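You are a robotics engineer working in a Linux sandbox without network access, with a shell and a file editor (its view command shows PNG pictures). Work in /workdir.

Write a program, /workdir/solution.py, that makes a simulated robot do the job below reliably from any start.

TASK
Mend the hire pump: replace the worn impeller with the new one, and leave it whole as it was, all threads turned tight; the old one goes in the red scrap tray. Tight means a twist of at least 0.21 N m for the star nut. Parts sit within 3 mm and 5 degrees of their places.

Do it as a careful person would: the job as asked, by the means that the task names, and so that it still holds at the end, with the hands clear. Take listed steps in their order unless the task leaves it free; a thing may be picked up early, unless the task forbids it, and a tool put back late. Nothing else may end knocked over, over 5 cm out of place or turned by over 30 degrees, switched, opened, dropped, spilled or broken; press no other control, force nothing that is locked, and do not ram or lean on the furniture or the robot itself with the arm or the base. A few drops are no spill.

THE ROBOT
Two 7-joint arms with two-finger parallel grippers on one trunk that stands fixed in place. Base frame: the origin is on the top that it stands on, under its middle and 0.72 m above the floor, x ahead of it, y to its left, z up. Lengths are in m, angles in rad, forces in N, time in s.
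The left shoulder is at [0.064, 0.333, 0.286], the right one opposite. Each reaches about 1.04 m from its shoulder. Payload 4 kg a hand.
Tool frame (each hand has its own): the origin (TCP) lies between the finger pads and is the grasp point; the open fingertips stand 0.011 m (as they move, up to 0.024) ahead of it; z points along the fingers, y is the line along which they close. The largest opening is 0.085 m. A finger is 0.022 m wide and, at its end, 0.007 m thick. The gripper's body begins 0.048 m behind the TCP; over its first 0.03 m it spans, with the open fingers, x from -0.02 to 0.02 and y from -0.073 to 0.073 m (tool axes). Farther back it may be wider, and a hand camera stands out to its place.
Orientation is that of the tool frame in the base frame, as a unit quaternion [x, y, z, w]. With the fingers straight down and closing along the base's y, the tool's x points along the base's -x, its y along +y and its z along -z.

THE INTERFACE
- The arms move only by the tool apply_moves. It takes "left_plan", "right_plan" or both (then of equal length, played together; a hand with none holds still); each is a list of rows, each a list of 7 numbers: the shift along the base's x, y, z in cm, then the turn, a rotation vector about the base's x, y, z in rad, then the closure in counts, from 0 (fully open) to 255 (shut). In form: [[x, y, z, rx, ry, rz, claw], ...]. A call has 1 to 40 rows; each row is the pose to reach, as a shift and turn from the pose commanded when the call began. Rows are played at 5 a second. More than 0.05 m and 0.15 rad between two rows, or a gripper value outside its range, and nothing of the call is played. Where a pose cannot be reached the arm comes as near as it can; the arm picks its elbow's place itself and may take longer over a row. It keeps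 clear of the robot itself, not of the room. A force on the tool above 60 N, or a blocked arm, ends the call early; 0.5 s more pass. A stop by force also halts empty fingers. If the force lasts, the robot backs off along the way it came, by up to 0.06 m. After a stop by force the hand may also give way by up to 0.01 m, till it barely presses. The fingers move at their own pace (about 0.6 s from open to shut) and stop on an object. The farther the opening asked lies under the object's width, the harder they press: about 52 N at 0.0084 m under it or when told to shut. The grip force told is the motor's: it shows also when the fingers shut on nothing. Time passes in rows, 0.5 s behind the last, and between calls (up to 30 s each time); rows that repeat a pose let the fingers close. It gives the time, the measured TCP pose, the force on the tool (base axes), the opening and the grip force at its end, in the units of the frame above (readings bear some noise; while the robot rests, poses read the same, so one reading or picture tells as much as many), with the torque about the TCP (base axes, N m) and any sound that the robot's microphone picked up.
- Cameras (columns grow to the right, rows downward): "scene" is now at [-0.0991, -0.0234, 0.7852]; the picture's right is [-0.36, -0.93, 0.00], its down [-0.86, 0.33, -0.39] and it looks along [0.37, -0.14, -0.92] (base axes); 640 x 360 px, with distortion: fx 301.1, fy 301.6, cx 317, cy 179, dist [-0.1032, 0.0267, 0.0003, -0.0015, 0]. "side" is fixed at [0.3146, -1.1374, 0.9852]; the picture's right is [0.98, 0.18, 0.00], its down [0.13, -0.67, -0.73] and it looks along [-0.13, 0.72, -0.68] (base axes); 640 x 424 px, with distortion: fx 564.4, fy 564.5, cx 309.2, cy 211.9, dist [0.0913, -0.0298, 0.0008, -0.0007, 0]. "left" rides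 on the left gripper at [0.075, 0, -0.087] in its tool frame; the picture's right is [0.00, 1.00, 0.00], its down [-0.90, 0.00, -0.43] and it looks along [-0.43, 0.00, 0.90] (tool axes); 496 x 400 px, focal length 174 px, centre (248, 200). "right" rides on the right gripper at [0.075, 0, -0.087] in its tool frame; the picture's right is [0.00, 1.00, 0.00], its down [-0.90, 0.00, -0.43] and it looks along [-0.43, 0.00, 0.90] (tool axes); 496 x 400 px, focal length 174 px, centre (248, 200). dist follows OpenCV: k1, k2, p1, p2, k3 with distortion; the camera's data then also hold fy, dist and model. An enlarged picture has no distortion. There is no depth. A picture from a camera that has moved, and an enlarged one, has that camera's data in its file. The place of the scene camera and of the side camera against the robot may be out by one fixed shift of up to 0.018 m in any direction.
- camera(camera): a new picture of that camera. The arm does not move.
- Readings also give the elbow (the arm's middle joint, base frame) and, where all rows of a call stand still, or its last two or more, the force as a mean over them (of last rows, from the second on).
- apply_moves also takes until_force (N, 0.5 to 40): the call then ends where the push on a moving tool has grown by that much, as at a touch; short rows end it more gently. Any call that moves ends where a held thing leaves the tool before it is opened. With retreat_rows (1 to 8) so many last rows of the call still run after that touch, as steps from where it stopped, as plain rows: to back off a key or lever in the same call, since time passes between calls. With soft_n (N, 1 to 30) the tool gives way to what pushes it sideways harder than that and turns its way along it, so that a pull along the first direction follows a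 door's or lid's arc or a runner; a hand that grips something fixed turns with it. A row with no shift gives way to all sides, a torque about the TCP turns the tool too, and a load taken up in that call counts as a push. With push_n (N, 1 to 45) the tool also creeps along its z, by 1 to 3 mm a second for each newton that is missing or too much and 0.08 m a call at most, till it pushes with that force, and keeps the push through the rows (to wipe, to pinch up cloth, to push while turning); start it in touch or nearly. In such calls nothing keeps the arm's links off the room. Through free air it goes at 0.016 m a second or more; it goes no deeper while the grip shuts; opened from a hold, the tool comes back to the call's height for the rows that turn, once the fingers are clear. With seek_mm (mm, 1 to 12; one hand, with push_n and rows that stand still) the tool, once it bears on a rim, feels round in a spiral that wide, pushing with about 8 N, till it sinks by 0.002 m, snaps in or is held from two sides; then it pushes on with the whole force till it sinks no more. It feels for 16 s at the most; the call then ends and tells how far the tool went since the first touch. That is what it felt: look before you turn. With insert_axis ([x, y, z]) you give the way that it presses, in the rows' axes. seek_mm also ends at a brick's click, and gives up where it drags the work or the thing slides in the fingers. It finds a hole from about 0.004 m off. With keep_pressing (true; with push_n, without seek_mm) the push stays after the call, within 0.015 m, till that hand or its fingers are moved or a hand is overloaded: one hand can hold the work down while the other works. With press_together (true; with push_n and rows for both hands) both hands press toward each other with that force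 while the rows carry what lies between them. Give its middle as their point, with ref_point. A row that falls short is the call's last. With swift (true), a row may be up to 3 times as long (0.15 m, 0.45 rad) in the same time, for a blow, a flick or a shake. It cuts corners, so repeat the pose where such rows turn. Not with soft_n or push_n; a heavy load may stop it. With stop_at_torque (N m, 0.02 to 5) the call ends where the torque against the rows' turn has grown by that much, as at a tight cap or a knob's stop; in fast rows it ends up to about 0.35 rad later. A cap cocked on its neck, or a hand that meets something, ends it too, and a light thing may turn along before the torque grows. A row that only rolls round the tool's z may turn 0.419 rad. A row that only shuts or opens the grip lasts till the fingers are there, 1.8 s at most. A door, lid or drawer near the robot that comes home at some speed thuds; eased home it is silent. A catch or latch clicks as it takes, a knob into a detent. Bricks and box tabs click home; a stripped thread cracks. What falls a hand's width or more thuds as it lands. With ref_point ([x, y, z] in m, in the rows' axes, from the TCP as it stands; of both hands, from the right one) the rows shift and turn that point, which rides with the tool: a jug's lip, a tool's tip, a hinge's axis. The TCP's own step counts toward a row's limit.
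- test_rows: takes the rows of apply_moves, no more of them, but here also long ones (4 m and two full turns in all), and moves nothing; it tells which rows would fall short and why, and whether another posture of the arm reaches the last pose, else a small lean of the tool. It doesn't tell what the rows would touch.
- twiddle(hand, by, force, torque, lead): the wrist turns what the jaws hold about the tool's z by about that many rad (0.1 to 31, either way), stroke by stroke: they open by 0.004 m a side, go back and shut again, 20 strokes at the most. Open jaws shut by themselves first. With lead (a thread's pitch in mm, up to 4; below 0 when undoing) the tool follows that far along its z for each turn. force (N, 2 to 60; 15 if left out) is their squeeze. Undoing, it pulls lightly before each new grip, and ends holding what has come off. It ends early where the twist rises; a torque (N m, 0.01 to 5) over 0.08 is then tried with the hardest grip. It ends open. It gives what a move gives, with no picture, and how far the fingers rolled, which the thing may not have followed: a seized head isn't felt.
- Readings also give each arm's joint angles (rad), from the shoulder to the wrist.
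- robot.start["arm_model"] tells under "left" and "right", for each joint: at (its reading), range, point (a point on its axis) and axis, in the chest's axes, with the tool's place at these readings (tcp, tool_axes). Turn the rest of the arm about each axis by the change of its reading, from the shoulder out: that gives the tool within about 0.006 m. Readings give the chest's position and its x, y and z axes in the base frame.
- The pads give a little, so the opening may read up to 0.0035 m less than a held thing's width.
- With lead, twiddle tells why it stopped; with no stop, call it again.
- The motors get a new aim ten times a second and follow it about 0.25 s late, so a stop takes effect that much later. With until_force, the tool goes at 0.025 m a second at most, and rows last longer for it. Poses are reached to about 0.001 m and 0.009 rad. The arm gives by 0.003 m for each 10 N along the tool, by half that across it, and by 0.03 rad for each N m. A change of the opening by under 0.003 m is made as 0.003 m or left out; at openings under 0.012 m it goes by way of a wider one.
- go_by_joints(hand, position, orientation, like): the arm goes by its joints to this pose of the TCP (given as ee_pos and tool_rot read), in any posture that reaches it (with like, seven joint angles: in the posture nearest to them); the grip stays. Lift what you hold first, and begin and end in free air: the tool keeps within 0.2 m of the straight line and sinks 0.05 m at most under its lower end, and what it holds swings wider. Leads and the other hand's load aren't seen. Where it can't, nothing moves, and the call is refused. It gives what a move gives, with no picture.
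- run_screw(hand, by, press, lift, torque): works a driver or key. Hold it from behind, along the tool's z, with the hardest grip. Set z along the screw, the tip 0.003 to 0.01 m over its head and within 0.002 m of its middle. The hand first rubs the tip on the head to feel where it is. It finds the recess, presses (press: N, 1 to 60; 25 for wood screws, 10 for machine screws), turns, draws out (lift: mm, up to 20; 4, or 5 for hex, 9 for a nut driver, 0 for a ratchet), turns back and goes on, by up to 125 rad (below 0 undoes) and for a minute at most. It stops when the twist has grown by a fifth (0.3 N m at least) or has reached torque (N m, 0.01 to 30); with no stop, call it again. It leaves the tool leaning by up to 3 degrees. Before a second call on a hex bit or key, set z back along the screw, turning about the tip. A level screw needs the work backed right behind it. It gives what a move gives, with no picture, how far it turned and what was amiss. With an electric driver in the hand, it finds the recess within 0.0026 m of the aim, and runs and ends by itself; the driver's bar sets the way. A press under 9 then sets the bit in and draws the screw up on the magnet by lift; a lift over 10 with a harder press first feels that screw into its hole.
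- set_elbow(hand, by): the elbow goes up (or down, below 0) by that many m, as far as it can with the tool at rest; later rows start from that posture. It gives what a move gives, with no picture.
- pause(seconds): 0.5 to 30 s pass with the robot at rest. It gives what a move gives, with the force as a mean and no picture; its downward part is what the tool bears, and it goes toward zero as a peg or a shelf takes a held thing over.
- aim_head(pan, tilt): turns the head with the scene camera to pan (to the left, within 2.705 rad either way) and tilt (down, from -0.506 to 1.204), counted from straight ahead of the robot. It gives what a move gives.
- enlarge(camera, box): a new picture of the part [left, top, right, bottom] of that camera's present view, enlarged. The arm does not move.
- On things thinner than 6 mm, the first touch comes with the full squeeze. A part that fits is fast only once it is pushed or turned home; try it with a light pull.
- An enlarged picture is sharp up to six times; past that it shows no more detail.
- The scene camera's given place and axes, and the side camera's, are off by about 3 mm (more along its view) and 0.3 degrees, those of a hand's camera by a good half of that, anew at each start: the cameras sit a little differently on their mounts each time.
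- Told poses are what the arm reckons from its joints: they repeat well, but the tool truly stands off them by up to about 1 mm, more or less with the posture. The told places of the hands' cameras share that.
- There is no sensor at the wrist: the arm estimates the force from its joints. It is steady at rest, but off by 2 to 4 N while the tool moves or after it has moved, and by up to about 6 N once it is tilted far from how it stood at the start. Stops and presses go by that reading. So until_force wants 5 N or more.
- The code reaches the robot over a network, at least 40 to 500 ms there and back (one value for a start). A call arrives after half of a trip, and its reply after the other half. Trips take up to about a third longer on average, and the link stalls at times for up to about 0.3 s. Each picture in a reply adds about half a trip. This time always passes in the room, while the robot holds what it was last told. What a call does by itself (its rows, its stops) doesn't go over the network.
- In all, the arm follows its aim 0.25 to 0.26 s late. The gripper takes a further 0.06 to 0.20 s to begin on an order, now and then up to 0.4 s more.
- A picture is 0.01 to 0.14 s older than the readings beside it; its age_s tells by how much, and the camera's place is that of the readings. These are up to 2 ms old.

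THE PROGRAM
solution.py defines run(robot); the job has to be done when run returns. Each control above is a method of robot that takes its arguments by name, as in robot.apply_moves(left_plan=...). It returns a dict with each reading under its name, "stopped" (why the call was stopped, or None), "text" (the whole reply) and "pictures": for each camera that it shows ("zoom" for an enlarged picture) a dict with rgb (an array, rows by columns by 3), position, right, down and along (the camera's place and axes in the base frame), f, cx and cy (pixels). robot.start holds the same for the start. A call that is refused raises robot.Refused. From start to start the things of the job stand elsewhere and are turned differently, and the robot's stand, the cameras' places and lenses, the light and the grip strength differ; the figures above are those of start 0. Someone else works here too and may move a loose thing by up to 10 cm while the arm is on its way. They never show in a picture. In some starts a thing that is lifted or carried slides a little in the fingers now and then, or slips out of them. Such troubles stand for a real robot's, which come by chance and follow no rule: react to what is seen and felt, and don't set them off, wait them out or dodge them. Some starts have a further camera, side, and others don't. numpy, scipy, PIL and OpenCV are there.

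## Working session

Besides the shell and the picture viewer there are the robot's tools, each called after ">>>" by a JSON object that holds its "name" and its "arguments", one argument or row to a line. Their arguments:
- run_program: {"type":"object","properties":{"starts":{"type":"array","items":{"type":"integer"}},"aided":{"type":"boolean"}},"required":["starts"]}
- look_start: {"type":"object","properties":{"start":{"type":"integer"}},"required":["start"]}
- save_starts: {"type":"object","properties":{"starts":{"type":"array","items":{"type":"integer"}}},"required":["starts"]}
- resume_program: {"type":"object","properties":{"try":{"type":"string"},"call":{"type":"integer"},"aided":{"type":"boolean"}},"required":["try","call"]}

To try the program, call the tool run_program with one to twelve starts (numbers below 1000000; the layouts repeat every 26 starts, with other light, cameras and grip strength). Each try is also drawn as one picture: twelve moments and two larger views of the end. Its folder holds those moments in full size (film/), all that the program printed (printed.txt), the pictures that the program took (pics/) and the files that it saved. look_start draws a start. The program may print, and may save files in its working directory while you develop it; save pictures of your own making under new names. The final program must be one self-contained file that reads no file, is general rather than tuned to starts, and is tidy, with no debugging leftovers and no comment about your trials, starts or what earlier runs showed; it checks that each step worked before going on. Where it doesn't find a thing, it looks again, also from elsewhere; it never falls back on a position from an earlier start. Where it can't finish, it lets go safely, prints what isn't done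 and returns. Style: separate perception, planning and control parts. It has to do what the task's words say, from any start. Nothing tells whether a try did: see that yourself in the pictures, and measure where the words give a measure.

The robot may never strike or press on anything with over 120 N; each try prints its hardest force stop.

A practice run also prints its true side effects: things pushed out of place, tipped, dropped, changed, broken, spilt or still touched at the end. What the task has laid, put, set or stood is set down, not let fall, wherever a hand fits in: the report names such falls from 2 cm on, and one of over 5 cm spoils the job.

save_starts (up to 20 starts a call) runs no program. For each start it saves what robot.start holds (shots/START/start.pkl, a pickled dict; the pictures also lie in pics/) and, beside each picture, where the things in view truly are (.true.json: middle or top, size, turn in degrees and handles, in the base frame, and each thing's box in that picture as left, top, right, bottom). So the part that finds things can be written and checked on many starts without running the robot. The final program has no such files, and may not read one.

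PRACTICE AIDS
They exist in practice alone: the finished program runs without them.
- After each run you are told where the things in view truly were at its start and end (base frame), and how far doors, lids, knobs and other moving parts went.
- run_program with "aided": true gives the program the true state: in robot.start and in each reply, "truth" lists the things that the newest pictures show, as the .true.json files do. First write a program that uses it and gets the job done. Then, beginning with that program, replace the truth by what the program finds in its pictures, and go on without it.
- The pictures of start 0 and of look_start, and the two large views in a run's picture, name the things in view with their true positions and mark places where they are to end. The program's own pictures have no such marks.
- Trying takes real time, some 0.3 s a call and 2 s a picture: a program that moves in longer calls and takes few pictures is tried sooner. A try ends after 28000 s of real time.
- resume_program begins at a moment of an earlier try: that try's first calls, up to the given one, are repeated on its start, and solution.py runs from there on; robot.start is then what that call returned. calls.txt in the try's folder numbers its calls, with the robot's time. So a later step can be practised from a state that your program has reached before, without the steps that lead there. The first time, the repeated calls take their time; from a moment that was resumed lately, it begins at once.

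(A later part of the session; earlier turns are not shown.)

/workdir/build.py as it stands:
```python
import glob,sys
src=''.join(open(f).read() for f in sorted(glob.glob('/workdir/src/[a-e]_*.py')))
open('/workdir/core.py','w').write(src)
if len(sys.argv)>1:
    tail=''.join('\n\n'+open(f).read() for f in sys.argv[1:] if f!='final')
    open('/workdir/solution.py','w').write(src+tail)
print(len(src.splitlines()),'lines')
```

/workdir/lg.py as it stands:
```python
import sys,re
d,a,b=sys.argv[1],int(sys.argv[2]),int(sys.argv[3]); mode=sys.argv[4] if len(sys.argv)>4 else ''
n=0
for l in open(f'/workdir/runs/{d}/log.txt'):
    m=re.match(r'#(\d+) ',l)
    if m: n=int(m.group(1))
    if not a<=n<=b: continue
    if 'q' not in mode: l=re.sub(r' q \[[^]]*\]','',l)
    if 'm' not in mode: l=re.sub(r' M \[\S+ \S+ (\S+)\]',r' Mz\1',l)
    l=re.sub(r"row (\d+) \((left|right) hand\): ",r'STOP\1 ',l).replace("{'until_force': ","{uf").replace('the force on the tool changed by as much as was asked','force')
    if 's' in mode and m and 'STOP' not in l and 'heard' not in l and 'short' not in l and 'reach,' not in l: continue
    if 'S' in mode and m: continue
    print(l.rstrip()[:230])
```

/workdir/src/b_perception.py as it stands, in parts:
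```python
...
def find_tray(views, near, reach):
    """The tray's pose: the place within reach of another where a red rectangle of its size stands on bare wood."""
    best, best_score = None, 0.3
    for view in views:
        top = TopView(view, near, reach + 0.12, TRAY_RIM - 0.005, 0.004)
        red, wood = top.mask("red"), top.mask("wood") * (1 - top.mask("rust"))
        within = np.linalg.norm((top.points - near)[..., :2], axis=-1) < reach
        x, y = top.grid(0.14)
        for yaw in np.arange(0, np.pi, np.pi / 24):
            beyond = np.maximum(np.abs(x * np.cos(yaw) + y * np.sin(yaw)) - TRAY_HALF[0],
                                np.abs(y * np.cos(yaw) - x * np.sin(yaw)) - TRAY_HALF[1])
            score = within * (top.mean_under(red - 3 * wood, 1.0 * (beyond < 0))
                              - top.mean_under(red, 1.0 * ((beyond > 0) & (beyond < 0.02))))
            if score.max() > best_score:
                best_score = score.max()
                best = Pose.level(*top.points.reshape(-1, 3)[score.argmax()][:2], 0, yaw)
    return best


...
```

View /workdir/pics/m.png

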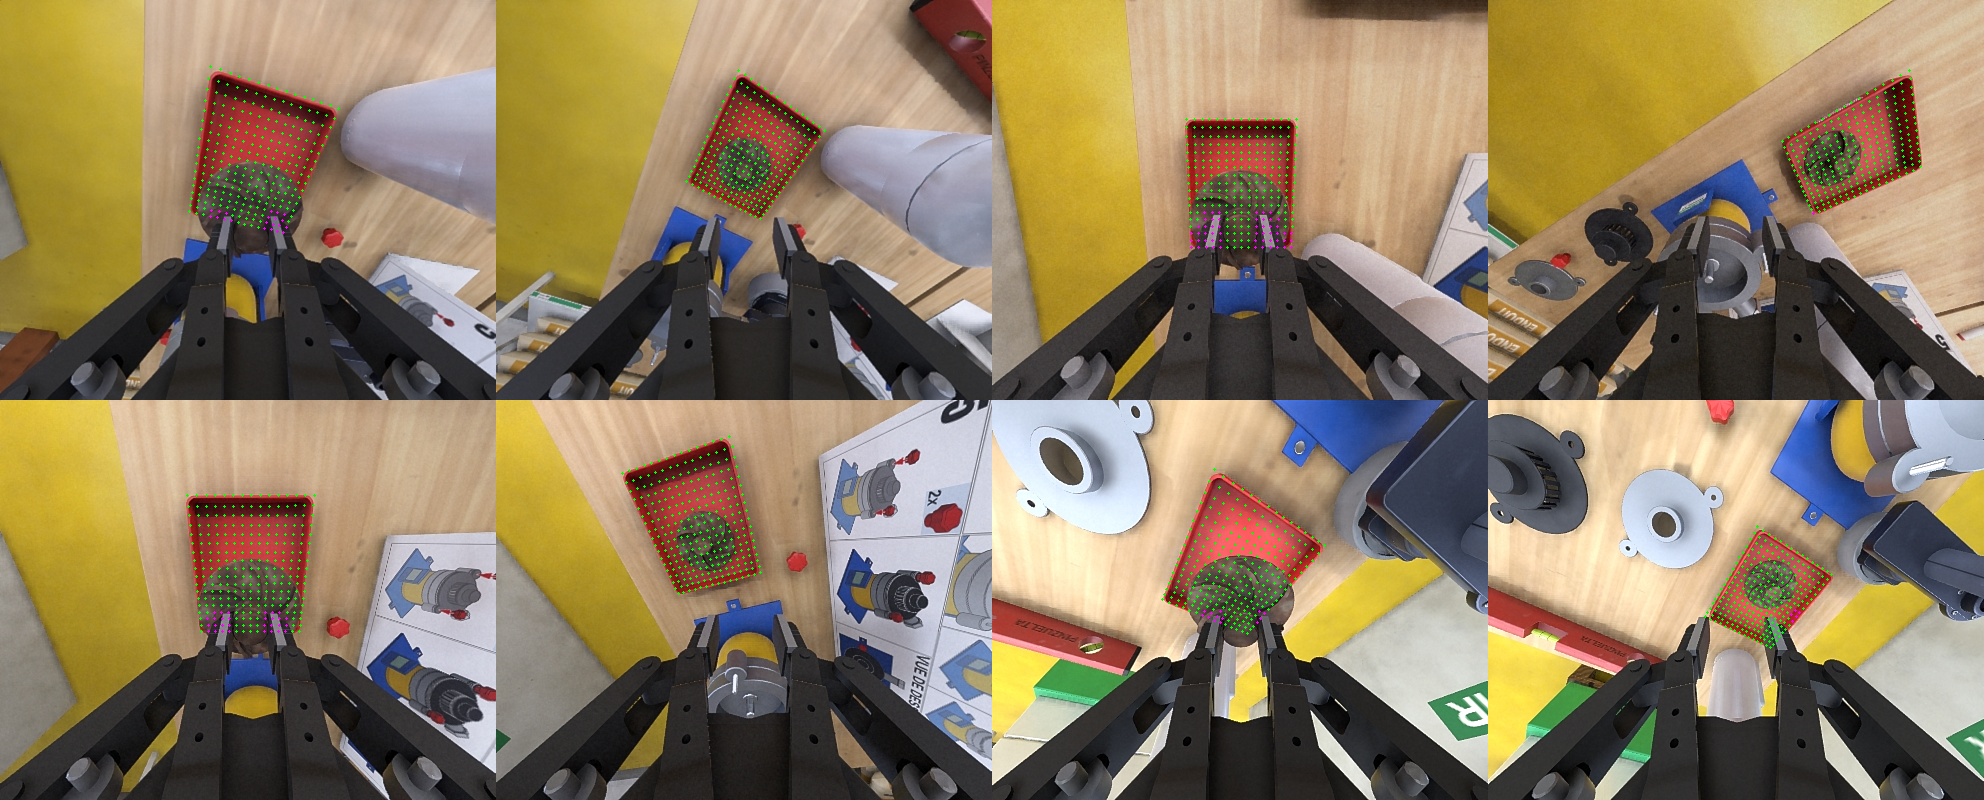

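```bash
cd /workdir && sed -i 's/best, best_score = None, 0.3$/best, best_score = None, 0.35/' src/b_perception.py && grep -n "None, 0.35" src/b_perception.py && python3 build.py src/x_dev.py
```

```text
322:    best, best_score = None, 0.35
1850 lines
```

>>> {"name": "run_program", "arguments": {
  "starts": [0,1,2,12,7,8,15,17,18,25],
  "aided": true
}}

```text
start 0: the program ran to its end; ended at 1601 s after 1223 calls; force stops 0; side effects: none; picture: runs/024_start0/film.png
truly, at the start (base frame, m): wear plate middle [0.19, -0.2, 0.146], turned 90.0 degrees; strainer middle [0.19, -0.2, 0.163], turned 90.0 degrees; new impeller middle [0.144, 0.054, 0.018], turned 106.0 degrees; star nut middle [0.19, -0.278, 0.155], turned 90.0 degrees; star nut middle [0.19, -0.122, 0.155], turned 90.0 degrees; scrap top [0.2, -0.45, 0.004], turned 90.0 degrees; red scrap tray middle [0.2, -0.45, 0.015], turned 90.0 degrees
truly, at the end (base frame, m): wear plate middle [0.19, -0.201, 0.146], turned 90.0 degrees; strainer middle [0.189, -0.201, 0.163], turned 90.0 degrees; new impeller middle [0.19, -0.2, 0.132], turned 16.0 degrees; star nut middle [0.19, -0.278, 0.155], turned 147.0 degrees; star nut middle [0.099, -0.279, 0.015], turned 101.0 degrees; worn impeller middle [0.199, -0.434, 0.022], turned 76.0 degrees; scrap top [0.2, -0.451, 0.004], turned 90.0 degrees; red scrap tray middle [0.2, -0.451, 0.015], turned 90.0 degrees
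#530 screw a star nut tight: it slipped out of the fingers
#626 screw a star nut tight: the star nut is nowhere to be seen
#722 screw a star nut tight: the star nut is nowhere to be seen
#818 screw a star nut tight: the star nut is nowhere to be seen
#921 screw a star nut tight: the star nut is nowhere to be seen
#1022 screw a star nut tight: the star nut is nowhere to be seen
#1115 screw a star nut tight: the star nut is nowhere to be seen
#1218 screw a star nut tight: the star nut is nowhere to be seen
#1223 Not done: screw a star nut tight; take the hand away
clock 1601 real 1742

start 1: the program ran to its end; ended at 1029 s after 618 calls; force stops 0; side effects: none; picture: runs/024_start1/film.png
truly, at the start (base frame, m): wear plate middle [0.19, -0.2, 0.146], turned 90.0 degrees; strainer middle [0.19, -0.2, 0.163], turned 90.0 degrees; new impeller middle [0.155, 0.025, 0.018], turned -147.0 degrees; star nut middle [0.19, -0.278, 0.155], turned 90.0 degrees; star nut middle [0.19, -0.122, 0.155], turned 90.0 degrees; scrap top [0.2, -0.45, 0.004], turned 90.0 degrees; red scrap tray middle [0.2, -0.45, 0.015], turned 90.0 degrees
truly, at the end (base frame, m): wear plate middle [0.19, -0.201, 0.146], turned 90.0 degrees; strainer middle [0.19, -0.201, 0.163], turned 90.0 degrees; new impeller middle [0.19, -0.2, 0.132], turned 153.0 degrees; star nut middle [0.19, -0.278, 0.155], turned 166.0 degrees; star nut middle [0.19, -0.122, 0.155], turned 166.0 degrees; worn impeller middle [0.199, -0.432, 0.022], turned 76.0 degrees; scrap top [0.2, -0.45, 0.004], turned 90.0 degrees; red scrap tray middle [0.2, -0.45, 0.015], turned 90.0 degrees; leaflet middle [-0.163, -0.154, 0.133], turned 91.0 degrees
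#618 The pump has its new impeller and is whole and tight; the worn one lies in the scrap tray.
clock 1029 real 1225

start 2: the program ran to its end; ended at 924 s after 623 calls; force stops 0; side effects: none; picture: runs/024_start2/film.png
truly, at the start (base frame, m): wear plate middle [0.19, -0.2, 0.146], turned 90.0 degrees; strainer middle [0.19, -0.2, 0.163], turned 90.0 degrees; new impeller middle [0.148, 0.067, 0.018], turned -72.0 degrees; star nut middle [0.19, -0.278, 0.155], turned 90.0 degrees; star nut middle [0.19, -0.122, 0.155], turned 90.0 degrees; scrap top [0.2, -0.45, 0.004], turned 90.0 degrees; red scrap tray middle [0.2, -0.45, 0.015], turned 90.0 degrees
truly, at the end (base frame, m): wear plate middle [0.189, -0.201, 0.146], turned 90.0 degrees; strainer middle [0.19, -0.201, 0.163], turned 90.0 degrees; new impeller middle [0.19, -0.2, 0.132], turned -158.0 degrees; star nut middle [0.19, -0.278, 0.155], turned 120.0 degrees; star nut middle [0.19, -0.122, 0.155], turned 90.0 degrees; worn impeller middle [0.196, -0.432, 0.022], turned 61.0 degrees; scrap top [0.2, -0.451, 0.004], turned 90.0 degrees; red scrap tray middle [0.2, -0.451, 0.015], turned 90.0 degrees
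#623 The pump has its new impeller and is whole and tight; the worn one lies in the scrap tray.
clock 924 real 1086

start 12: the program ran to its end; ended at 899 s after 596 calls; force stops 0; side effects: none; picture: runs/024_start12/film.png
truly, at the start (base frame, m): wear plate middle [0.19, 0.0, 0.146], turned 90.0 degrees; strainer middle [0.19, 0.0, 0.163], turned 90.0 degrees; new impeller middle [0.012, 0.201, 0.018], turned -110.0 degrees; star nut middle [0.19, -0.078, 0.155], turned 90.0 degrees; star nut middle [0.19, 0.078, 0.155], turned 90.0 degrees; scrap top [0.2, -0.25, 0.004], turned 90.0 degrees; red scrap tray middle [0.2, -0.25, 0.015], turned 90.0 degrees
truly, at the end (base frame, m): wear plate middle [0.189, -0.001, 0.146], turned 90.0 degrees; strainer middle [0.189, 0.0, 0.163], turned 90.0 degrees; new impeller middle [0.19, 0.0, 0.132], turned -155.0 degrees; star nut middle [0.19, -0.078, 0.155], turned 164.0 degrees; star nut middle [0.19, 0.078, 0.155], turned 176.0 degrees; worn impeller middle [0.206, -0.265, 0.022], turned 90.0 degrees; scrap top [0.2, -0.25, 0.004], turned 90.0 degrees; red scrap tray middle [0.2, -0.25, 0.015], turned 90.0 degrees
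#596 The pump has its new impeller and is whole and tight; the worn one lies in the scrap tray.
clock 899 real 1134

start 7: the program ran to its end; ended at 956 s after 633 calls; force stops 0; side effects: none; picture: runs/024_start7/film.png
truly, at the start (base frame, m): wear plate middle [0.417, -0.007, 0.146], turned 135.0 degrees; strainer middle [0.417, -0.007, 0.163], turned 135.0 degrees; new impeller middle [0.305, 0.192, 0.018], turned -113.0 degrees; star nut middle [0.472, -0.062, 0.155], turned 135.0 degrees; star nut middle [0.362, 0.048, 0.155], turned 135.0 degrees; scrap top [0.601, -0.177, 0.004], turned 135.0 degrees; leaflet middle [0.288, -0.259, 0.133], turned 137.0 degrees
truly, at the end (base frame, m): wear plate middle [0.416, -0.007, 0.146], turned 135.0 degrees; strainer middle [0.416, -0.007, 0.163], turned 135.0 degrees; new impeller middle [0.417, -0.007, 0.132], turned -138.0 degrees; star nut middle [0.472, -0.062, 0.155], turned -166.0 degrees; star nut middle [0.362, 0.048, 0.155], turned 90.0 degrees; worn impeller middle [0.589, -0.163, 0.022], turned 135.0 degrees; scrap top [0.601, -0.177, 0.004], turned 135.0 degrees; leaflet middle [0.288, -0.259, 0.133], turned 137.0 degrees; electric cross screwdriver middle [0.024, -0.909, 0.159], turned -45.0 degrees; red scrap tray middle [0.601, -0.177, 0.015], turned 135.0 degrees; leaflet middle [-0.107, -0.531, 0.133], turned -45.0 degrees; way bar (green end pushed in: it drives in; red: o middle [0.021, -0.913, 0.108], slid to 0.005 (shut -0.005, open 0.005)
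truly, parts that move: way bar (green end pushed in: it drives in; red: o slides from -5 (shut) to 5 (open) mm: 5 at the start, 5 to 5 on the way, 5 at the end
#295 fit the new impeller: it slipped out of the fingers
#633 The pump has its new impeller and is whole and tight; the worn one lies in the scrap tray.
clock 956 real 1173

start 8: the program ran to its end; ended at 689 s after 407 calls; force stops 0; side effects: wj knob on the floor; picture: runs/024_start8/film.png
truly, at the start (base frame, m): wear plate middle [0.417, -0.007, 0.146], turned 135.0 degrees; strainer middle [0.417, -0.007, 0.163], turned 135.0 degrees; new impeller middle [0.286, 0.159, 0.018], turned 90.0 degrees; star nut middle [0.472, -0.062, 0.155], turned 135.0 degrees; star nut middle [0.362, 0.048, 0.155], turned 135.0 degrees; scrap top [0.601, -0.177, 0.004], turned 135.0 degrees; leaflet middle [0.242, -0.185, 0.133], turned 147.0 degrees; red scrap tray middle [0.601, -0.177, 0.015], turned 135.0 degrees
truly, at the end (base frame, m): wear plate middle [0.395, 0.208, 0.012], turned -129.0 degrees; strainer middle [0.11, 0.13, 0.024], turned 30.0 degrees; new impeller middle [0.417, -0.007, 0.132], turned 30.0 degrees; star nut middle [0.22, 0.06, 0.012], turned 136.0 degrees; star nut middle [2.625, -0.477, -0.705], turned 166.0 degrees; worn impeller middle [0.59, -0.159, 0.022], turned 135.0 degrees; scrap top [0.601, -0.177, 0.004], turned 135.0 degrees; leaflet middle [0.242, -0.185, 0.133], turned 147.0 degrees; red scrap tray middle [0.601, -0.177, 0.015], turned 135.0 degrees
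truly, parts that move: way bar (green end pushed in: it drives in; red: o slides from -5 (shut) to 5 (open) mm: 5 at the start, 5 to 5 on the way, 5 at the end
#246 take off the wear plate: it slipped out of the fingers
#303 fit the new impeller: it slipped out of the fingers
#360 refit the wear plate: neither hand can move the wear plate
#366 refit the wear plate: neither hand can move the wear plate
#372 refit the wear plate: neither hand can move the wear plate
#378 refit the wear plate: neither hand can move the wear plate
#384 refit the wear plate: neither hand can move the wear plate
#390 refit the wear plate: neither hand can move the wear plate
#396 refit the wear plate: neither hand can move the wear plate
#402 refit the wear plate: neither hand can move the wear plate
#407 Not done: refit the wear plate; refit the strainer; screw a star nut tight; screw a star nut tight; take the hand away
clock 688 real 768

start 15: the program ran to its end; ended at 963 s after 710 calls; force stops 0; side effects: none; picture: runs/024_start15/film.png
truly, at the start (base frame, m): wear plate middle [0.11, -0.1, 0.146], turned -90.0 degrees; strainer middle [0.11, -0.1, 0.163], turned -90.0 degrees; new impeller middle [0.213, -0.282, 0.018], turned 57.0 degrees; star nut middle [0.11, -0.022, 0.155], turned -90.0 degrees; star nut middle [0.11, -0.178, 0.155], turned -90.0 degrees; scrap top [0.1, 0.15, 0.004], turned -90.0 degrees; leaflet middle [0.457, -0.2, 0.133], turned -102.0 degrees
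truly, at the end (base frame, m): wear plate middle [0.11, -0.1, 0.146], turned -90.0 degrees; strainer middle [0.109, -0.1, 0.163], turned -90.0 degrees; star nut middle [0.11, -0.022, 0.155], turned -57.0 degrees; star nut middle [0.11, -0.178, 0.155], turned -112.0 degrees; worn impeller middle [0.098, 0.132, 0.022], turned -60.0 degrees; scrap top [0.1, 0.15, 0.004], turned -90.0 degrees; red scrap tray middle [0.1, 0.15, 0.015], turned -90.0 degrees
#266 take off the strainer: it slipped out of the fingers
#710 The pump has its new impeller and is whole and tight; the worn one lies in the scrap tray.
clock 962 real 1160

start 17: the program ran to its end; ended at 1030 s after 608 calls; force stops 0; side effects: none; picture: runs/024_start17/film.png
truly, at the start (base frame, m): wear plate middle [0.346, -0.007, 0.146], turned 135.0 degrees; strainer middle [0.346, -0.007, 0.163], turned 135.0 degrees; new impeller middle [0.233, 0.158, 0.018], turned 93.0 degrees; star nut middle [0.402, -0.062, 0.155], turned 135.0 degrees; star nut middle [0.291, 0.048, 0.155], turned 135.0 degrees; scrap top [0.53, -0.177, 0.004], turned 135.0 degrees; leaflet middle [0.27, -0.248, 0.133], turned 147.0 degrees
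truly, at the end (base frame, m): wear plate middle [0.347, -0.006, 0.146], turned 135.0 degrees; strainer middle [0.347, -0.007, 0.163], turned 135.0 degrees; new impeller middle [0.346, -0.007, 0.132], turned 48.0 degrees; star nut middle [0.402, -0.062, 0.155], turned -142.0 degrees; star nut middle [0.291, 0.048, 0.155], turned -126.0 degrees; worn impeller middle [0.515, -0.164, 0.022], turned 135.0 degrees; scrap top [0.531, -0.177, 0.004], turned 135.0 degrees; leaflet middle [0.27, -0.248, 0.133], turned 147.0 degrees; electric cross screwdriver middle [-0.047, -0.909, 0.159], turned -45.0 degrees; red scrap tray middle [0.531, -0.177, 0.015], turned 135.0 degrees
#608 The pump has its new impeller and is whole and tight; the worn one lies in the scrap tray.
clock 1030 real 1265

start 18: the program ran to its end; ended at 1102 s after 749 calls; force stops 0; side effects: none; picture: runs/024_start18/film.png
truly, at the start (base frame, m): wear plate middle [0.11, -0.1, 0.146], turned -90.0 degrees; strainer middle [0.11, -0.1, 0.163], turned -90.0 degrees; new impeller middle [0.191, -0.266, 0.018], turned -62.0 degrees; star nut middle [0.11, -0.022, 0.155], turned -90.0 degrees; star nut middle [0.11, -0.178, 0.155], turned -90.0 degrees; scrap top [0.1, 0.15, 0.004], turned -90.0 degrees; leaflet middle [0.483, -0.066, 0.133], turned -96.0 degrees
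truly, at the end (base frame, m): wear plate middle [0.11, -0.101, 0.146], turned -90.0 degrees; strainer middle [0.109, -0.1, 0.163], turned -90.0 degrees; new impeller middle [0.11, -0.1, 0.132], turned -62.0 degrees; star nut middle [0.11, -0.022, 0.155], turned -93.0 degrees; star nut middle [0.11, -0.178, 0.155], turned -83.0 degrees; worn impeller middle [0.099, 0.13, 0.022], turned -75.0 degrees; scrap top [0.1, 0.15, 0.004], turned -90.0 degrees; red scrap tray middle [0.1, 0.15, 0.015], turned -90.0 degrees
#374 refit the wear plate: the fingers did not close on it
#749 The pump has its new impeller and is whole and tight; the worn one lies in the scrap tray.
clock 1102 real 1357

start 25: the program ran to its end; ended at 878 s after 583 calls; force stops 0; side effects: none; picture: runs/024_start25/film.png
truly, at the start (base frame, m): wear plate middle [0.417, -0.078, 0.146], turned 135.0 degrees; strainer middle [0.417, -0.078, 0.163], turned 135.0 degrees; new impeller middle [0.209, 0.222, 0.018], turned 20.0 degrees; star nut middle [0.472, -0.133, 0.155], turned 135.0 degrees; star nut middle [0.362, -0.022, 0.155], turned 135.0 degrees; scrap top [0.601, -0.247, 0.004], turned 135.0 degrees; leaflet middle [0.211, -0.193, 0.133], turned 145.0 degrees
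truly, at the end (base frame, m): wear plate middle [0.417, -0.077, 0.146], turned 135.0 degrees; strainer middle [0.417, -0.077, 0.163], turned 135.0 degrees; new impeller middle [0.417, -0.078, 0.132], turned 34.0 degrees; star nut middle [0.472, -0.133, 0.155], turned -140.0 degrees; star nut middle [0.362, -0.022, 0.155], turned -141.0 degrees; worn impeller middle [0.591, -0.236, 0.022], turned 135.0 degrees; scrap top [0.601, -0.247, 0.004], turned 135.0 degrees; leaflet middle [0.211, -0.193, 0.133], turned 145.0 degrees; leaflet middle [-0.107, -0.602, 0.133], turned -45.0 degrees; red scrap tray middle [0.601, -0.247, 0.015], turned 135.0 degrees
#583 The pump has its new impeller and is whole and tight; the worn one lies in the scrap tray.
clock 878 real 1056
```

```bash
cd /workdir && python3 lg.py 024_start0 515 560 | cut -c1-200; python3 lg.py 024_start0 530 630 S | grep -v "^      L" | cut -c1-160
```

```text
#515 test_rows every row is in reach
#516 test_rows every row is in reach
#517 test_rows every row is in reach
  < choose ('(39.4 -120.3 0.0 y151.4 t0.0)', 'lean -0.00', '(189.2 -122.2 143.0 y-179.8 t0.0)')
#518 test_rows every row is in reach
#519 l t727 2r [-0.1 78.0 0.0] 0.03 100  -> [190.2 -201.1 232.0] h-93.8 l0.0 F [0.3 0.6 0.9] Mz-0.02 w51.7
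#520 l t728 2r [-0.2 0.3 0.0] -0.15 100  -> [189.1 -199.3 232.3] h-102.3 l0.2 F [0.7 0.6 0.9] Mz-0.08 w51.7
#521 l t730 4r [-150.0 79.6 -43.1] -0.28 100  -> [39.7 -120.9 189.3] h-118.6 l0.3 F [-0.5 0.4 0.1] Mz0.01 w51.7
#522 l t732 3r [-0.1 0.2 -100.1] -0.00 100  -> [39.0 -120.2 89.5] h-118.6 l0.3 F [-0.2 -1.1 1.5] Mz0.01 w51.7
  > sight star nut
#523 enlarge [198, 159, 297, 239]
      T star nut (0.19, -0.278, 0.155) 147.0 0 [0.143, 0.167]
      M seen star nut d(-0.2 -0.0 0.0 y0.1 t0.0) sup 0.84 col 1.00 ok
  < sight ('(39.2 -120.3 0.0 y151.5 t0.0)', 'loose')
#524 l t733 1r [-0.1 -0.1 -30.1] -0.00 100  -> [39.0 -120.8 59.5] h-118.5 l0.1 F [-0.8 1.2 0.7] Mz-0.04 w51.7
#525 l t735 7r [0.0 0.0 -30.1] 0.00 100 {uf10} -> [39.4 -120.0 28.5] h-118.5 l0.1 F [-0.4 -0.1 0.9] Mz0.00 w51.7
#526 l t736 1r [0.0 0.0 0.0] 0.00 255  -> [39.1 -121.1 29.7] h-118.5 l0.1 F [0.5 -0.1 0.6] Mz-0.05 w29.9
#527 l t740 12r [0.0 0.0 35.0] 0.00 255  -> [38.8 -120.3 63.9] h-118.5 l0.1 F [0.5 -1.2 0.7] Mz-0.11 w29.9
  > insert (189.2 -122.2 149.0 y-60.9 t0.0)
  > bring_over (189.2 -122.2 149.0 y-60.9 t0.0)
#528 test_rows every row is in reach
#529 l t742 4r [0.0 0.0 100.0] 0.00 255  -> [39.0 -119.7 164.1] h-118.5 l0.1 F [0.5 -0.3 0.8] Mz-0.06 w29.9
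#530 l t744 20r [150.3 -1.9 65.0] 2.58 255  -> [86.5 -120.7 184.2] h-72.3 l0.4 F [-1.2 -1.2 0.4] Mz0.02 w0.0 STOP7 the held thing left the tool; the commanded pose is now  ['heard: thud']
!!!!! Setback in trying to screw a star nut tight: it slipped out of the fingers
  > recover it slipped out of the fingers
#531 l t745 1r [0.0 0.0 0.0] 0.00 213  -> [86.5 -120.7 183.9] h-72.2 l0.4 F [-1.0 -0.8 0.2] Mz0.01 w13.9
#532 l t746 5r [0.0 0.0 60.0] 0.00 213  -> [86.7 -120.7 245.5] h-72.2 l0.4 F [0.3 -0.1 0.4] Mz-0.05 w13.9
  > fetch star nut
#533 test_rows every row is in reach
#534 l t748 6r [-0.4 0.1 54.5] 0.74 0  -> [85.6 -120.4 299.5] h-29.9 l0.2 F [0.1 0.0 -0.6] Mz-0.12 w85.3
#535 camera
      T star nut (0.099, -0.279, 0.015) 101.0 90 [-0.004, 0.033]
  > examine star nut
#536 test_rows every row is in reach
#537 l t751 4r [135.5 16.0 -57.1] -0.52 0  -> [220.8 -104.5 242.7] h-59.9 l0.2 F [-0.2 -0.5 -0.4] Mz-0.14 w85.3
#538 enlarge [350, 81, 478, 184]
#539 test_rows every row is in reach
#540 l t755 12r [-136.3 37.2 0.0] -1.57 0  -> [85.4 -67.9 242.1] h-149.8 l0.2 F [-0.5 0.4 0.4] Mz-0.03 w85.3
#541 enlarge [20, 81, 148, 184]
#542 test_rows every row is in reach
#543 l t758 7r [195.8 -196.1 0.2] 0.52 0  -> [281.1 -263.4 242.5] h-120.5 l0.3 F [-0.4 0.8 0.6] Mz0.00 w85.3
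#544 enlarge [347, 79, 476, 182]
      M seen star nut d(6.7 -9.1 0.0 y1.2 t0.0) sup 0.06 col 0.12 FAIL
      M held star nut d(-1.2 -3.3 -3.1 y22.1 t4.5) sup 0.09 col 0.78 FAIL
      M held star nut d(0.2 -0.5 0.3 y-3.7 t4.4) sup 0.12 col 0.96 FAIL
      M held star nut d(-0.0 0.1 -0.5 y-0.6 t7.0) sup 0.13 col 1.00 FAIL
      M held star nut d(1.6 -2.3 0.6 y2.6 t2.9) sup 0.10 col 0.86 FAIL
      M held star nut d(-2.3 1.1 -3.8 y-3.5 t2.8) sup 0.09 col 0.72 FAIL
      M held star nut d(0.4 -0.9 1.2 y-3.9 t4.4) sup 0.10 col 0.60 FAIL
      M held star nut d(1.5 0.7 0.2 y-10.5 t1.9) sup 0.12 col 0.62 FAIL
      M held star nut d(-1.7 -2.4 1.9 y4.2 t8.5) sup 0.13 col 0.75 FAIL
      LOOSE star nut 3 None 2.8s
  < examine ('[113.5 -235.4 149.0]', '(86.3 -120.6 155.2 y-162.4 t0.4)', 'lost')
#545 test_rows every row is in reach
#546 l t763 6r [-194.7 142.9 57.4] -0.52 0  -> [86.7 -120.4 299.8] h-150.3 l0.2 F [-0.1 -0.1 1.7] Mz0.04 w85.3
#547 camera
  > examine star nut
#548 test_rows every row is in reach
#549 l t767 12r [220.7 18.1 -64.7] 1.57 0  -> [306.7 -102.1 234.5] h-60.1 l0.0 F [-0.6 -0.6 1.0] Mz-0.07 w85.3
#550 enlarge [363, 94, 462, 174]
#551 test_rows every row is in reach
#552 l t771 16r [-162.0 94.3 0.2] -2.09 0  -> [144.4 -7.9 235.6] h-179.8 l0.3 F [0.7 -0.3 0.8] Mz-0.08 w85.3
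#553 enlarge [33, 91, 138, 175]
      M seen star nut d(-21.9 21.8 0.0 y1.4 t0.0) sup 0.04 col 0.00 FAIL
      M held star nut d(0.1 2.2 6.5 y-7.2 t3.7) sup 0.01 col 0.00 FAIL
      M held star nut d(-3.8 -0.6 0.9 y-1.1 t3.3) sup 0.03 col 0.00 FAIL
      M held star nut d(0.6 -6.4 0.3 y24.3 t5.2) sup 0.04 col 0.00 FAIL
      M held star nut d(-2.4 -3.1 0.3 y11.0 t3.2) sup 0.02 col 0.00 FAIL
      M held star nut d(5.5 -6.8 1.3 y1.7 t8.9) sup 0.02 col 0.00 FAIL
      M held star nut d(2.6 0.9 3.9 y-27.1 t2.0) sup 0.03 col 0.00 FAIL
      M held star nut d(-3.1 4.6 1.3 y11.8 t1.9) sup 0.10 col 0.00 FAIL
      M held star nut d(4.0 0.6 -4.5 y-21.1 t5.2) sup 0.03 col 0.00 FAIL
      LOOSE star nut 2 None 1.1s
  < examine ('[96.8 -279.5 15.0]', '(86.3 -120.6 155.2 y-162.4 t0.4)', 'lost')
  > examine star nut
#554 test_rows every row is in reach
#555 l t776 16r [219.5 -194.1 -0.1] 2.09 0  -> [364.0 -202.6 235.1] h-60.0 l0.1 F [0.2 0.4 0.4] Mz-0.11 w85.3
#556 enlarge [361, 95, 461, 175]
#557 test_rows every row is in reach
#558 l t780 16r [-162.0 94.6 0.0] -2.09 0  -> [201.7 -107.6 235.1] h-180.0 l0.1 F [1.2 -0.7 1.3] Mz-0.08 w85.3
#559 enlarge [32, 92, 136, 176]
#560 test_rows every row is in reach
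!!!!! Setback in trying to screw a star nut tight: it slipped out of the fingers
  > recover it slipped out of the fingers
  > fetch star nut
      T star nut (0.099, -0.279, 0.015) 101.0 90 [-0.004, 0.033]
  > examine star nut
      M seen star nut d(6.7 -9.1 0.0 y1.2 t0.0) sup 0.06 col 0.12 FAIL
      M held star nut d(-1.2 -3.3 -3.1 y22.1 t4.5) sup 0.09 col 0.78 FAIL
      M held star nut d(0.2 -0.5 0.3 y-3.7 t4.4) sup 0.12 col 0.96 FAIL
      M held star nut d(-0.0 0.1 -0.5 y-0.6 t7.0) sup 0.13 col 1.00 FAIL
      M held star nut d(1.6 -2.3 0.6 y2.6 t2.9) sup 0.10 col 0.86 FAIL
      M held star nut d(-2.3 1.1 -3.8 y-3.5 t2.8) sup 0.09 col 0.72 FAIL
      M held star nut d(0.4 -0.9 1.2 y-3.9 t4.4) sup 0.10 col 0.60 FAIL
      M held star nut d(1.5 0.7 0.2 y-10.5 t1.9) sup 0.12 col 0.62 FAIL
      M held star nut d(-1.7 -2.4 1.9 y4.2 t8.5) sup 0.13 col 0.75 FAIL
  < examine ('[113.5 -235.4 149.0]', '(86.3 -120.6 155.2 y-162.4 t0.4)', 'lost')
  > examine star nut
      M seen star nut d(-21.9 21.8 0.0 y1.4 t0.0) sup 0.04 col 0.00 FAIL
      M held star nut d(0.1 2.2 6.5 y-7.2 t3.7) sup 0.01 col 0.00 FAIL
      M held star nut d(-3.8 -0.6 0.9 y-1.1 t3.3) sup 0.03 col 0.00 FAIL
      M held star nut d(0.6 -6.4 0.3 y24.3 t5.2) sup 0.04 col 0.00 FAIL
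      M held star nut d(-2.4 -3.1 0.3 y11.0 t3.2) sup 0.02 col 0.00 FAIL
      M held star nut d(5.5 -6.8 1.3 y1.7 t8.9) sup 0.02 col 0.00 FAIL
      M held star nut d(2.6 0.9 3.9 y-27.1 t2.0) sup 0.03 col 0.00 FAIL
      M held star nut d(-3.1 4.6 1.3 y11.8 t1.9) sup 0.10 col 0.00 FAIL
      M held star nut d(4.0 0.6 -4.5 y-21.1 t5.2) sup 0.03 col 0.00 FAIL
  < examine ('[96.8 -279.5 15.0]', '(86.3 -120.6 155.2 y-162.4 t0.4)', 'lost')
  > examine star nut
      M seen star nut d(-18.5 -3.5 0.0 y-29.2 t0.0) sup 0.10 col 1.00 FAIL
      M held star nut d(-0.6 -2.3 1.3 y1.0 t2.1) sup 0.09 col 1.00 FAIL
      M held star nut d(0.1 0.1 0.7 y-19.5 t5.8) sup 0.09 col 1.00 FAIL
      M held star nut d(1.0 4.1 1.0 y0.5 t1.2) sup 0.10 col 1.00 FAIL
      M held star nut d(-4.7 7.0 1.2 y9.8 t8.3) sup 0.16 col 1.00 FAIL
      M held star nut d(2.8 -1.8 9.3 y3.3 t6.8) sup 0.15 col 1.00 FAIL
      M held star nut d(2.6 -0.2 6.7 y-11.3 t2.8) sup 0.13 col 1.00 FAIL
      M held star nut d(2.4 5.1 -7.0 y-16.7 t7.9) sup 0.13 col 1.00 FAIL
      M held star nut d(-2.3 5.1 7.1 y-23.9 t2.1) sup 0.16 col 1.00 FAIL
  < examine ('[154.0 -379.1 15.0]', '(86.3 -120.6 155.2 y-162.4 t0.4)', 'lost')
  > examine star nut
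      M seen star nut d(6.0 -6.9 0.0 y-21.3 t0.0) sup 0.09 col 1.00 FAIL
      M held star nut d(-4.3 3.4 -3.0 y22.8 t7.6) sup 0.09 col 1.00 FAIL
      M held star nut d(0.6 1.2 0.4 y1.1 t3.4) sup 0.12 col 1.00 FAIL
      M held star nut d(3.6 0.8 1.6 y-2.1 t12.2) sup 0.10 col 1.00 FAIL
      M held star nut d(2.5 2.1 1.7 y1.2 t8.2) sup 0.12 col 1.00 FAIL
      M held star nut d(-2.2 -1.6 0.8 y0.1 t6.8) sup 0.10 col 1.00 FAIL
      M held star nut d(-0.7 0.4 0.4 y-11.5 t1.1) sup 0.09 col 1.00 FAIL
      M held star nut d(-3.9 -0.0 -1.6 y-2.0 t8.5) sup 0.09 col 1.00 FAIL
      M held star nut d(3.5 0.7 -1.6 y-4.5 t5.5) sup 0.10 col 1.00 FAIL
  < examine ('[213.3 -372.7 15.0]', '(86.3 -120.6 155.2 y-162.4 t0.4)', 'lost')
  > examine star nut
      M seen star nut d(-8.9 -2.2 0.0 y33.1 t0.0) sup 0.06 col 0.00 FAIL
      M held star nut d(4.0 -1.6 7.2 y2.9 t5.3) sup 0.15 col 0.88 FAIL
      M held star nut d(-3.3 -2.6 -2.0 y18.7 t6.6) sup 0.13 col 0.33 FAIL
      M held star nut d(0.6 0.6 1.4 y4.2 t7.0) sup 0.18 col 0.71 FAIL
      M held star nut d(-0.1 4.2 -0.9 y12.1 t6.2) sup 0.16 col 0.58 FAIL
      M held star nut d(-0.3 0.8 -0.9 y0.5 t3.9) sup 0.12 col 0.71 FAIL
      M held star nut d(1.1 -0.7 -0.7 y1.2 t6.0) sup 0.15 col 0.50 FAIL
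      M held star nut d(-1.3 -0.8 0.1 y-26.0 t0.7) sup 0.16 col 0.71 FAIL
      M held star nut d(-0.4 3.0 1.4 y-0.3 t20.2) sup 0.14 col 0.71 FAIL
  < examine ('[244.6 -272.1 149.0]', '(86.3 -120.6 155.2 y-162.4 t0.4)', 'lost')
  > examine star nut
      M seen star nut d(1.7 -15.1 0.0 y9.4 t0.0) sup 0.09 col 1.00 FAIL
      M held star nut d(2.6 2.8 5.5 y-23.9 t8.3) sup 0.13 col 1.00 FAIL
      M held star nut d(1.7 1.3 1.1 y-0.7 t1.3) sup 0.12 col 1.00 FAIL
      M held star nut d(-1.1 -2.8 0.8 y4.7 t9.0) sup 0.11 col 1.00 FAIL
      M held star nut d(-5.1 -0.4 4.6 y2.4 t7.1) sup 0.11 col 1.00 FAIL
      M held star nut d(3.3 -2.2 -2.1 y-29.8 t10.2) sup 0.10 col 1.00 FAIL
      M held star nut d(-3.5 1.5 2.3 y2.6 t3.7) sup 0.13 col 1.00 FAIL
      M held star nut d(-0.4 -0.0 0.2 y0.6 t3.5) sup 0.13 col 1.00 FAIL
      M held star nut d(1.5 4.3 0.4 y13.4 t5.5) sup 0.11 col 1.00 FAIL
  < examine ('[138.9 -425.5 15.0]', '(86.3 -120.6 155.2 y-162.4 t0.4)', 'lost')
  > examine star nut
      M seen star nut d(26.3 -10.6 0.0 y24.3 t0.0) sup 0.11 col 1.00 FAIL
      M held star nut d(-3.6 3.5 0.9 y25.4 t3.4) sup 0.07 col 0.83 FAIL
      M held star nut d(-0.2 0.0 -0.2 y-3.7 t2.1) sup 0.11 col 0.54 FAIL
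      M held star nut d(1.2 -2.0 0.1 y1.6 t2.1) sup 0.12 col 0.92 FAIL
      M held star nut d(-1.5 -0.5 -0.9 y-1.6 t5.5) sup 0.11 col 1.00 FAIL
      M held star nut d(2.5 3.9 1.1 y10.1 t1.0) sup 0.13 col 0.58 FAIL
      M held star nut d(-1.7 2.2 0.1 y0.9 t8.2) sup 0.11 col 0.67 FAIL
      M held star nut d(-0.7 -0.4 0.7 y0.5 t2.8) sup 0.10 col 0.62 FAIL
      M held star nut d(-5.4 6.6 -2.0 y-4.5 t3.3) sup 0.13 col 1.00 FAIL
  < examine ('[133.9 -275.5 149.0]', '(86.3 -120.6 155.2 y-162.4 t0.4)', 'lost')
  > examine star nut
      M seen star nut d(-5.0 -3.8 0.0 y-7.5 t0.0) sup 0.04 col 0.00 FAIL
      M held star nut d(-0.4 -4.1 -2.1 y-18.3 t13.2) sup 0.06 col 0.42 FAIL
      M held star nut d(-0.9 -1.1 0.2 y-1.1 t1.6) sup 0.11 col 0.92 FAIL
      M held star nut d(-0.3 1.5 0.5 y4.8 t6.5) sup 0.10 col 0.88 FAIL
      M held star nut d(2.6 -1.2 2.6 y-3.8 t7.6) sup 0.08 col 0.67 FAIL
      M held star nut d(2.2 -0.7 0.5 y-14.7 t3.6) sup 0.08 col 0.42 FAIL
      M held star nut d(2.1 1.6 0.8 y-0.5 t8.7) sup 0.10 col 0.58 FAIL
      M held star nut d(-1.0 -0.2 -4.5 y-14.1 t6.1) sup 0.09 col 0.42 FAIL
      M held star nut d(1.2 1.0 -3.2 y5.5 t8.8) sup 0.09 col 0.54 FAIL
  < examine ('[107.4 -210.2 149.0]', '(86.3 -120.6 155.2 y-162.4 t0.4)', 'lost')
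!!!!! Setback in trying to screw a star nut tight: the star nut is nowhere to be seen
  > recover the star nut is nowhere to be seen
  > fetch star nut
```

```bash
cd /workdir && python3 lg.py 024_start8 232 248 | cut -c1-200; python3 lg.py 024_start8 246 366 S | grep -v "^      L" | cut -c1-160
```

```text
#232 l t448 1r [0.0 0.0 0.0] 0.00 106  -> [111.5 127.1 59.2] h-60.0 l12.0 F [-1.4 2.7 -0.8] Mz0.06 w49.6
#233 l t450 5r [0.0 0.0 60.0] 0.00 106  -> [111.6 127.0 119.2] h-60.0 l11.9 F [-1.6 -0.4 -1.6] Mz-0.19 w49.6
  > sight strainer
#234 enlarge [145, 76, 348, 239]
      T strainer (0.11, 0.13, 0.024) 30.0 0 [0.0, 0.048]
      M seen strainer d(-0.8 0.3 0.0 y0.3 t0.0) sup 0.60 col 1.00 ok
  < sight ('(109.2 130.3 0.0 y30.3 t0.0)', 'loose')
===== take off the wear plate real 520
  > park wear plate
  > take wear plate
  > choose wear plate
#235 test_rows every row is in reach
#236 test_rows every row is in reach
#237 test_rows every row is in reach
  < choose ('(416.7 -6.7 134.0 y135.1 t0.0)', 'lean 0.30', '(220.0 280.0 0.0 y90.0 t0.0)')
#238 test_rows every row is in reach
#239 l t456 14r [308.4 -130.7 108.2] 1.83 46  -> [420.3 -3.3 227.0] h45.2 l17.5 F [-2.4 0.3 -1.5] Mz0.08 w69.6
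#240 l t457 1r [-0.0 0.1 -29.9] -0.00 46  -> [420.4 -3.3 197.4] h45.1 l17.5 F [-2.6 0.8 -1.7] Mz0.29 w69.6
#241 l t459 6r [0.0 0.0 -30.0] 0.00 46 {uf10} -> [419.8 -2.8 167.5] h45.1 l17.4 F [-1.8 0.5 0.0] Mz0.14 w69.6
#242 l t461 1r [0.0 0.0 0.0] 0.00 255  -> [419.8 -2.9 167.7] h45.1 l17.4 F [-2.0 -1.0 -0.4] Mz0.11 w48.0
#243 l t464 12r [0.0 0.0 35.8] 0.00 255  -> [419.9 -3.1 203.4] h45.1 l17.4 F [-1.9 -1.5 -3.7] Mz0.01 w48.0
  > put_down (220.0 280.0 0.0 y90.0 t0.0)
  > bring_over (220.0 280.0 0.0 y90.0 t0.0)
#244 test_rows every row is in reach
#245 l t466 2r [0.0 0.0 30.0] 0.00 255  -> [420.0 -2.8 233.6] h45.1 l17.4 F [0.9 1.4 -5.3] Mz-0.04 w48.0
#246 l t468 12r [-195.1 283.0 -24.9] -0.79 255  -> [326.2 132.6 222.2] h23.7 l17.4 F [1.4 0.7 1.4] Mz-0.06 w29.6 STOP6 the held thing left the tool; the commanded pose is now
!!!!! Setback in trying to take off the wear plate: it slipped out of the fingers
  > recover it slipped out of the fingers
#247 l t470 1r [0.0 0.0 0.0] 0.00 125  -> [325.9 132.4 221.9] h23.7 l17.4 F [-0.5 -0.5 1.4] Mz0.01 w43.2
#248 l t471 2r [0.0 0.0 27.8] 0.00 125  -> [326.6 132.8 250.0] h23.6 l17.4 F [-3.5 2.1 -0.7] Mz0.09 w43.2
!!!!! Setback in trying to take off the wear plate: it slipped out of the fingers
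  > recover it slipped out of the fingers
      T wear plate (0.37, 0.198, 0.015) -117.0 171 [-0.014, 0.044]
      T new impeller (0.284, 0.157, 0.018) 93.0 0 [0.0, 0.036]
      T star nut (0.349, 0.249, 0.015) 149.0 89 [-0.005, 0.035]
      T worn impeller (0.417, -0.007, 0.132) 135.0 0 [0.114, 0.15]
  > examine wear plate
      M seen wear plate d(-10.5 -2.5 0.0 y0.0 t0.0) sup 0.14 col 1.00 FAIL
      M held wear plate d(-9.9 5.0 10.4 y63.1 t8.3) sup 0.32 col 1.00 FAIL
      M held wear plate d(0.6 -0.2 1.4 y-63.2 t3.5) sup 0.54 col 1.00 ok
      M held wear plate d(-0.9 2.4 -2.0 y-27.1 t6.4) sup 0.54 col 1.00 ok
      M held wear plate d(1.7 1.1 -0.1 y64.9 t3.9) sup 0.43 col 1.00 ok
      M held wear plate d(-1.0 -0.7 -2.4 y54.3 t2.8) sup 0.43 col 1.00 ok
      M held wear plate d(4.8 -10.4 1.6 y1.6 t14.6) sup 0.38 col 1.00 FAIL
      M held wear plate d(0.2 1.2 -0.9 y74.5 t7.3) sup 0.54 col 1.00 ok
      M held wear plate d(0.7 1.3 1.4 y47.4 t9.9) sup 0.42 col 1.00 ok
  < examine ('[383.4 203.0 5.0]', '(370.4 196.4 27.3 y-26.4 t171.1)', 'loose')
===== put the worn impeller in the scrap tray real 570
  > take worn impeller
  > choose worn impeller
  < choose ('(416.7 -6.7 114.0 y-134.9 t0.0)', 'lean -0.10', '(588.0 -166.0 4.0 y-135.0 t0.0)')
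      T worn impeller (0.588, -0.166, 0.122) 135.0 0 [0.104, 0.14]
      T spirit level (0.566, -0.566, 0.026) -137.0 0 [0.0, 0.052]
      TRAY (602.7 -172.7 0.0 y135.0 t0.0)
  > put_down (590.0 -160.0 4.0 y-135.0 t0.0)
  > bring_over (590.0 -160.0 4.0 y-135.0 t0.0)
      T worn impeller (0.591, -0.16, 0.057) 135.0 0 [0.039, 0.075]
      M held worn impeller d(0.3 0.7 0.6 y0.0 t0.4) sup 0.79 col 1.00 ok
  < bring_over (590.1 -159.9 38.9 y-134.8 t0.2)
  > settle (590.0 -160.0 4.0 y-135.0 t0.0)
  < settle 0.3
  > release (590.0 -160.0 4.0 y-135.0 t0.0) loose
  > sight worn impeller
      T worn impeller (0.59, -0.159, 0.022) 135.0 0 [0.004, 0.04]
      M seen worn impeller d(-0.7 1.1 0.0 y0.0 t0.0) sup 0.75 col 0.96 ok
  < sight ('(589.3 -158.9 4.0 y-135.0 t0.0)', 'loose')
      TRAY (600.7 -174.7 0.0 y135.0 t0.0)
===== fit the new impeller real 612
  > fetch new impeller
  > choose new impeller
  < choose ('(284.6 160.2 0.0 y-75.0 t0.0)', 'lean -0.00', '(416.7 -6.7 114.0 y-134.9 t0.0)')
  > take new impeller
  > choose new impeller
  < choose ('(284.6 160.2 0.0 y-75.0 t0.0)', 'lean -0.00', '(416.7 -6.7 114.0 y-134.9 t0.0)')
  > sight new impeller
      M seen new impeller d(-0.8 -2.3 0.0 y0.0 t0.0) sup 0.47 col 0.67 ok
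  < sight ('(283.8 157.8 0.0 y0.0 t0.0)', 'loose')
  > insert (416.7 -6.7 114.0 y-134.9 t0.0)
  > bring_over (416.7 -6.7 114.0 y-134.9 t0.0)
!!!!! Setback in trying to fit the new impeller: it slipped out of the fingers
  > recover it slipped out of the fingers
  > fetch new impeller
      T wear plate (0.395, 0.208, 0.012) -129.0 180 [0.0, 0.023]
      T new impeller (0.282, 0.162, 0.018) 90.0 0 [0.0, 0.036]
      T star nut (2.158, -0.363, -0.705) 166.0 90 [-0.726, -0.684]
  > examine new impeller
      T star nut (2.611, -0.474, -0.705) 166.0 90 [-0.725, -0.685]
      T star nut (2.625, -0.477, -0.705) 166.0 90 [-0.723, -0.687]
      M seen new impeller d(0.3 5.8 0.0 y0.0 t0.0) sup 0.49 col 1.00 ok
      M held new impeller d(0.2 3.5 5.9 y0.0 t1.8) sup 0.53 col 1.00 ok
      M held new impeller d(-0.3 -0.7 -0.9 y0.0 t2.2) sup 0.49 col 1.00 ok
      M held new impeller d(-0.1 0.1 -1.4 y-0.0 t3.4) sup 0.42 col 1.00 ok
      M held new impeller d(0.6 -1.0 3.4 y0.0 t5.6) sup 0.57 col 1.00 ok
      M held new impeller d(-0.3 0.8 3.2 y-0.0 t6.5) sup 0.40 col 1.00 ok
      M held new impeller d(-0.6 1.3 1.4 y-0.0 t8.6) sup 0.51 col 1.00 ok
      M held new impeller d(0.3 0.5 3.5 y0.2 t12.4) sup 0.51 col 1.00 ok
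      M held new impeller d(1.3 -0.5 3.4 y0.0 t4.4) sup 0.35 col 1.00 FAIL
  < examine ('[280.8 156.7 9.0]', '(280.9 163.0 0.0 y0.0 t0.0)', 'loose')
  > choose new impeller
  < choose ('(280.9 163.0 0.0 y-75.0 t0.0)', 'lean -0.00', '(416.7 -6.7 114.0 y-134.9 t0.0)')
  > take new impeller
  > choose new impeller
  < choose ('(280.9 163.0 0.0 y-75.0 t0.0)', 'lean -0.00', '(416.7 -6.7 114.0 y-134.9 t0.0)')
  > sight new impeller
      M seen new impeller d(-0.1 -0.5 0.0 y0.0 t0.0) sup 0.67 col 0.96 ok
  < sight ('(280.8 162.6 0.0 y0.0 t0.0)', 'loose')
  > insert (416.7 -6.7 114.0 y-134.9 t0.0)
  > bring_over (416.7 -6.7 114.0 y-134.9 t0.0)
      T new impeller (0.417, -0.007, 0.167) 30.0 0 [0.149, 0.186]
      M held new impeller d(-0.1 0.4 -0.5 y0.0 t0.6) sup 0.67 col 0.94 ok
  < bring_over (416.9 -6.3 150.4 y-135.0 t0.4)
  > settle (416.7 -6.7 114.0 y-134.9 t0.0)
  < settle 1.0
  > release (416.7 -6.7 114.0 y-134.9 t0.0) pump
  > sight new impeller 0.008
      T new impeller (0.417, -0.007, 0.133) 30.0 0 [0.115, 0.151]
      M seen new impeller d(-0.8 0.3 0.0 y0.0 t0.0) sup 0.73 col 0.96 ok
  < sight ('(416.7 -6.7 114.0 y135.1 t0.0)', 'pump')
===== press the new impeller home real 695
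  > press_home new impeller
===== refit the wear plate real 713
  > fetch wear plate
  > choose wear plate
  > take wear plate
  > choose wear plate
  > rest
  > take wear plate
  > turn_back
  > choose wear plate
!!!!! Setback in trying to refit the wear plate: neither hand can move the wear plate
  > recover neither hand can move the wear plate
  > fetch wear plate
  > rest
  > choose wear plate
  > take wear plate
  > choose wear plate
  > rest
  > take wear plate
  > choose wear plate
!!!!! Setback in trying to refit the wear plate: neither hand can move the wear plate
  > recover neither hand can move the wear plate
```

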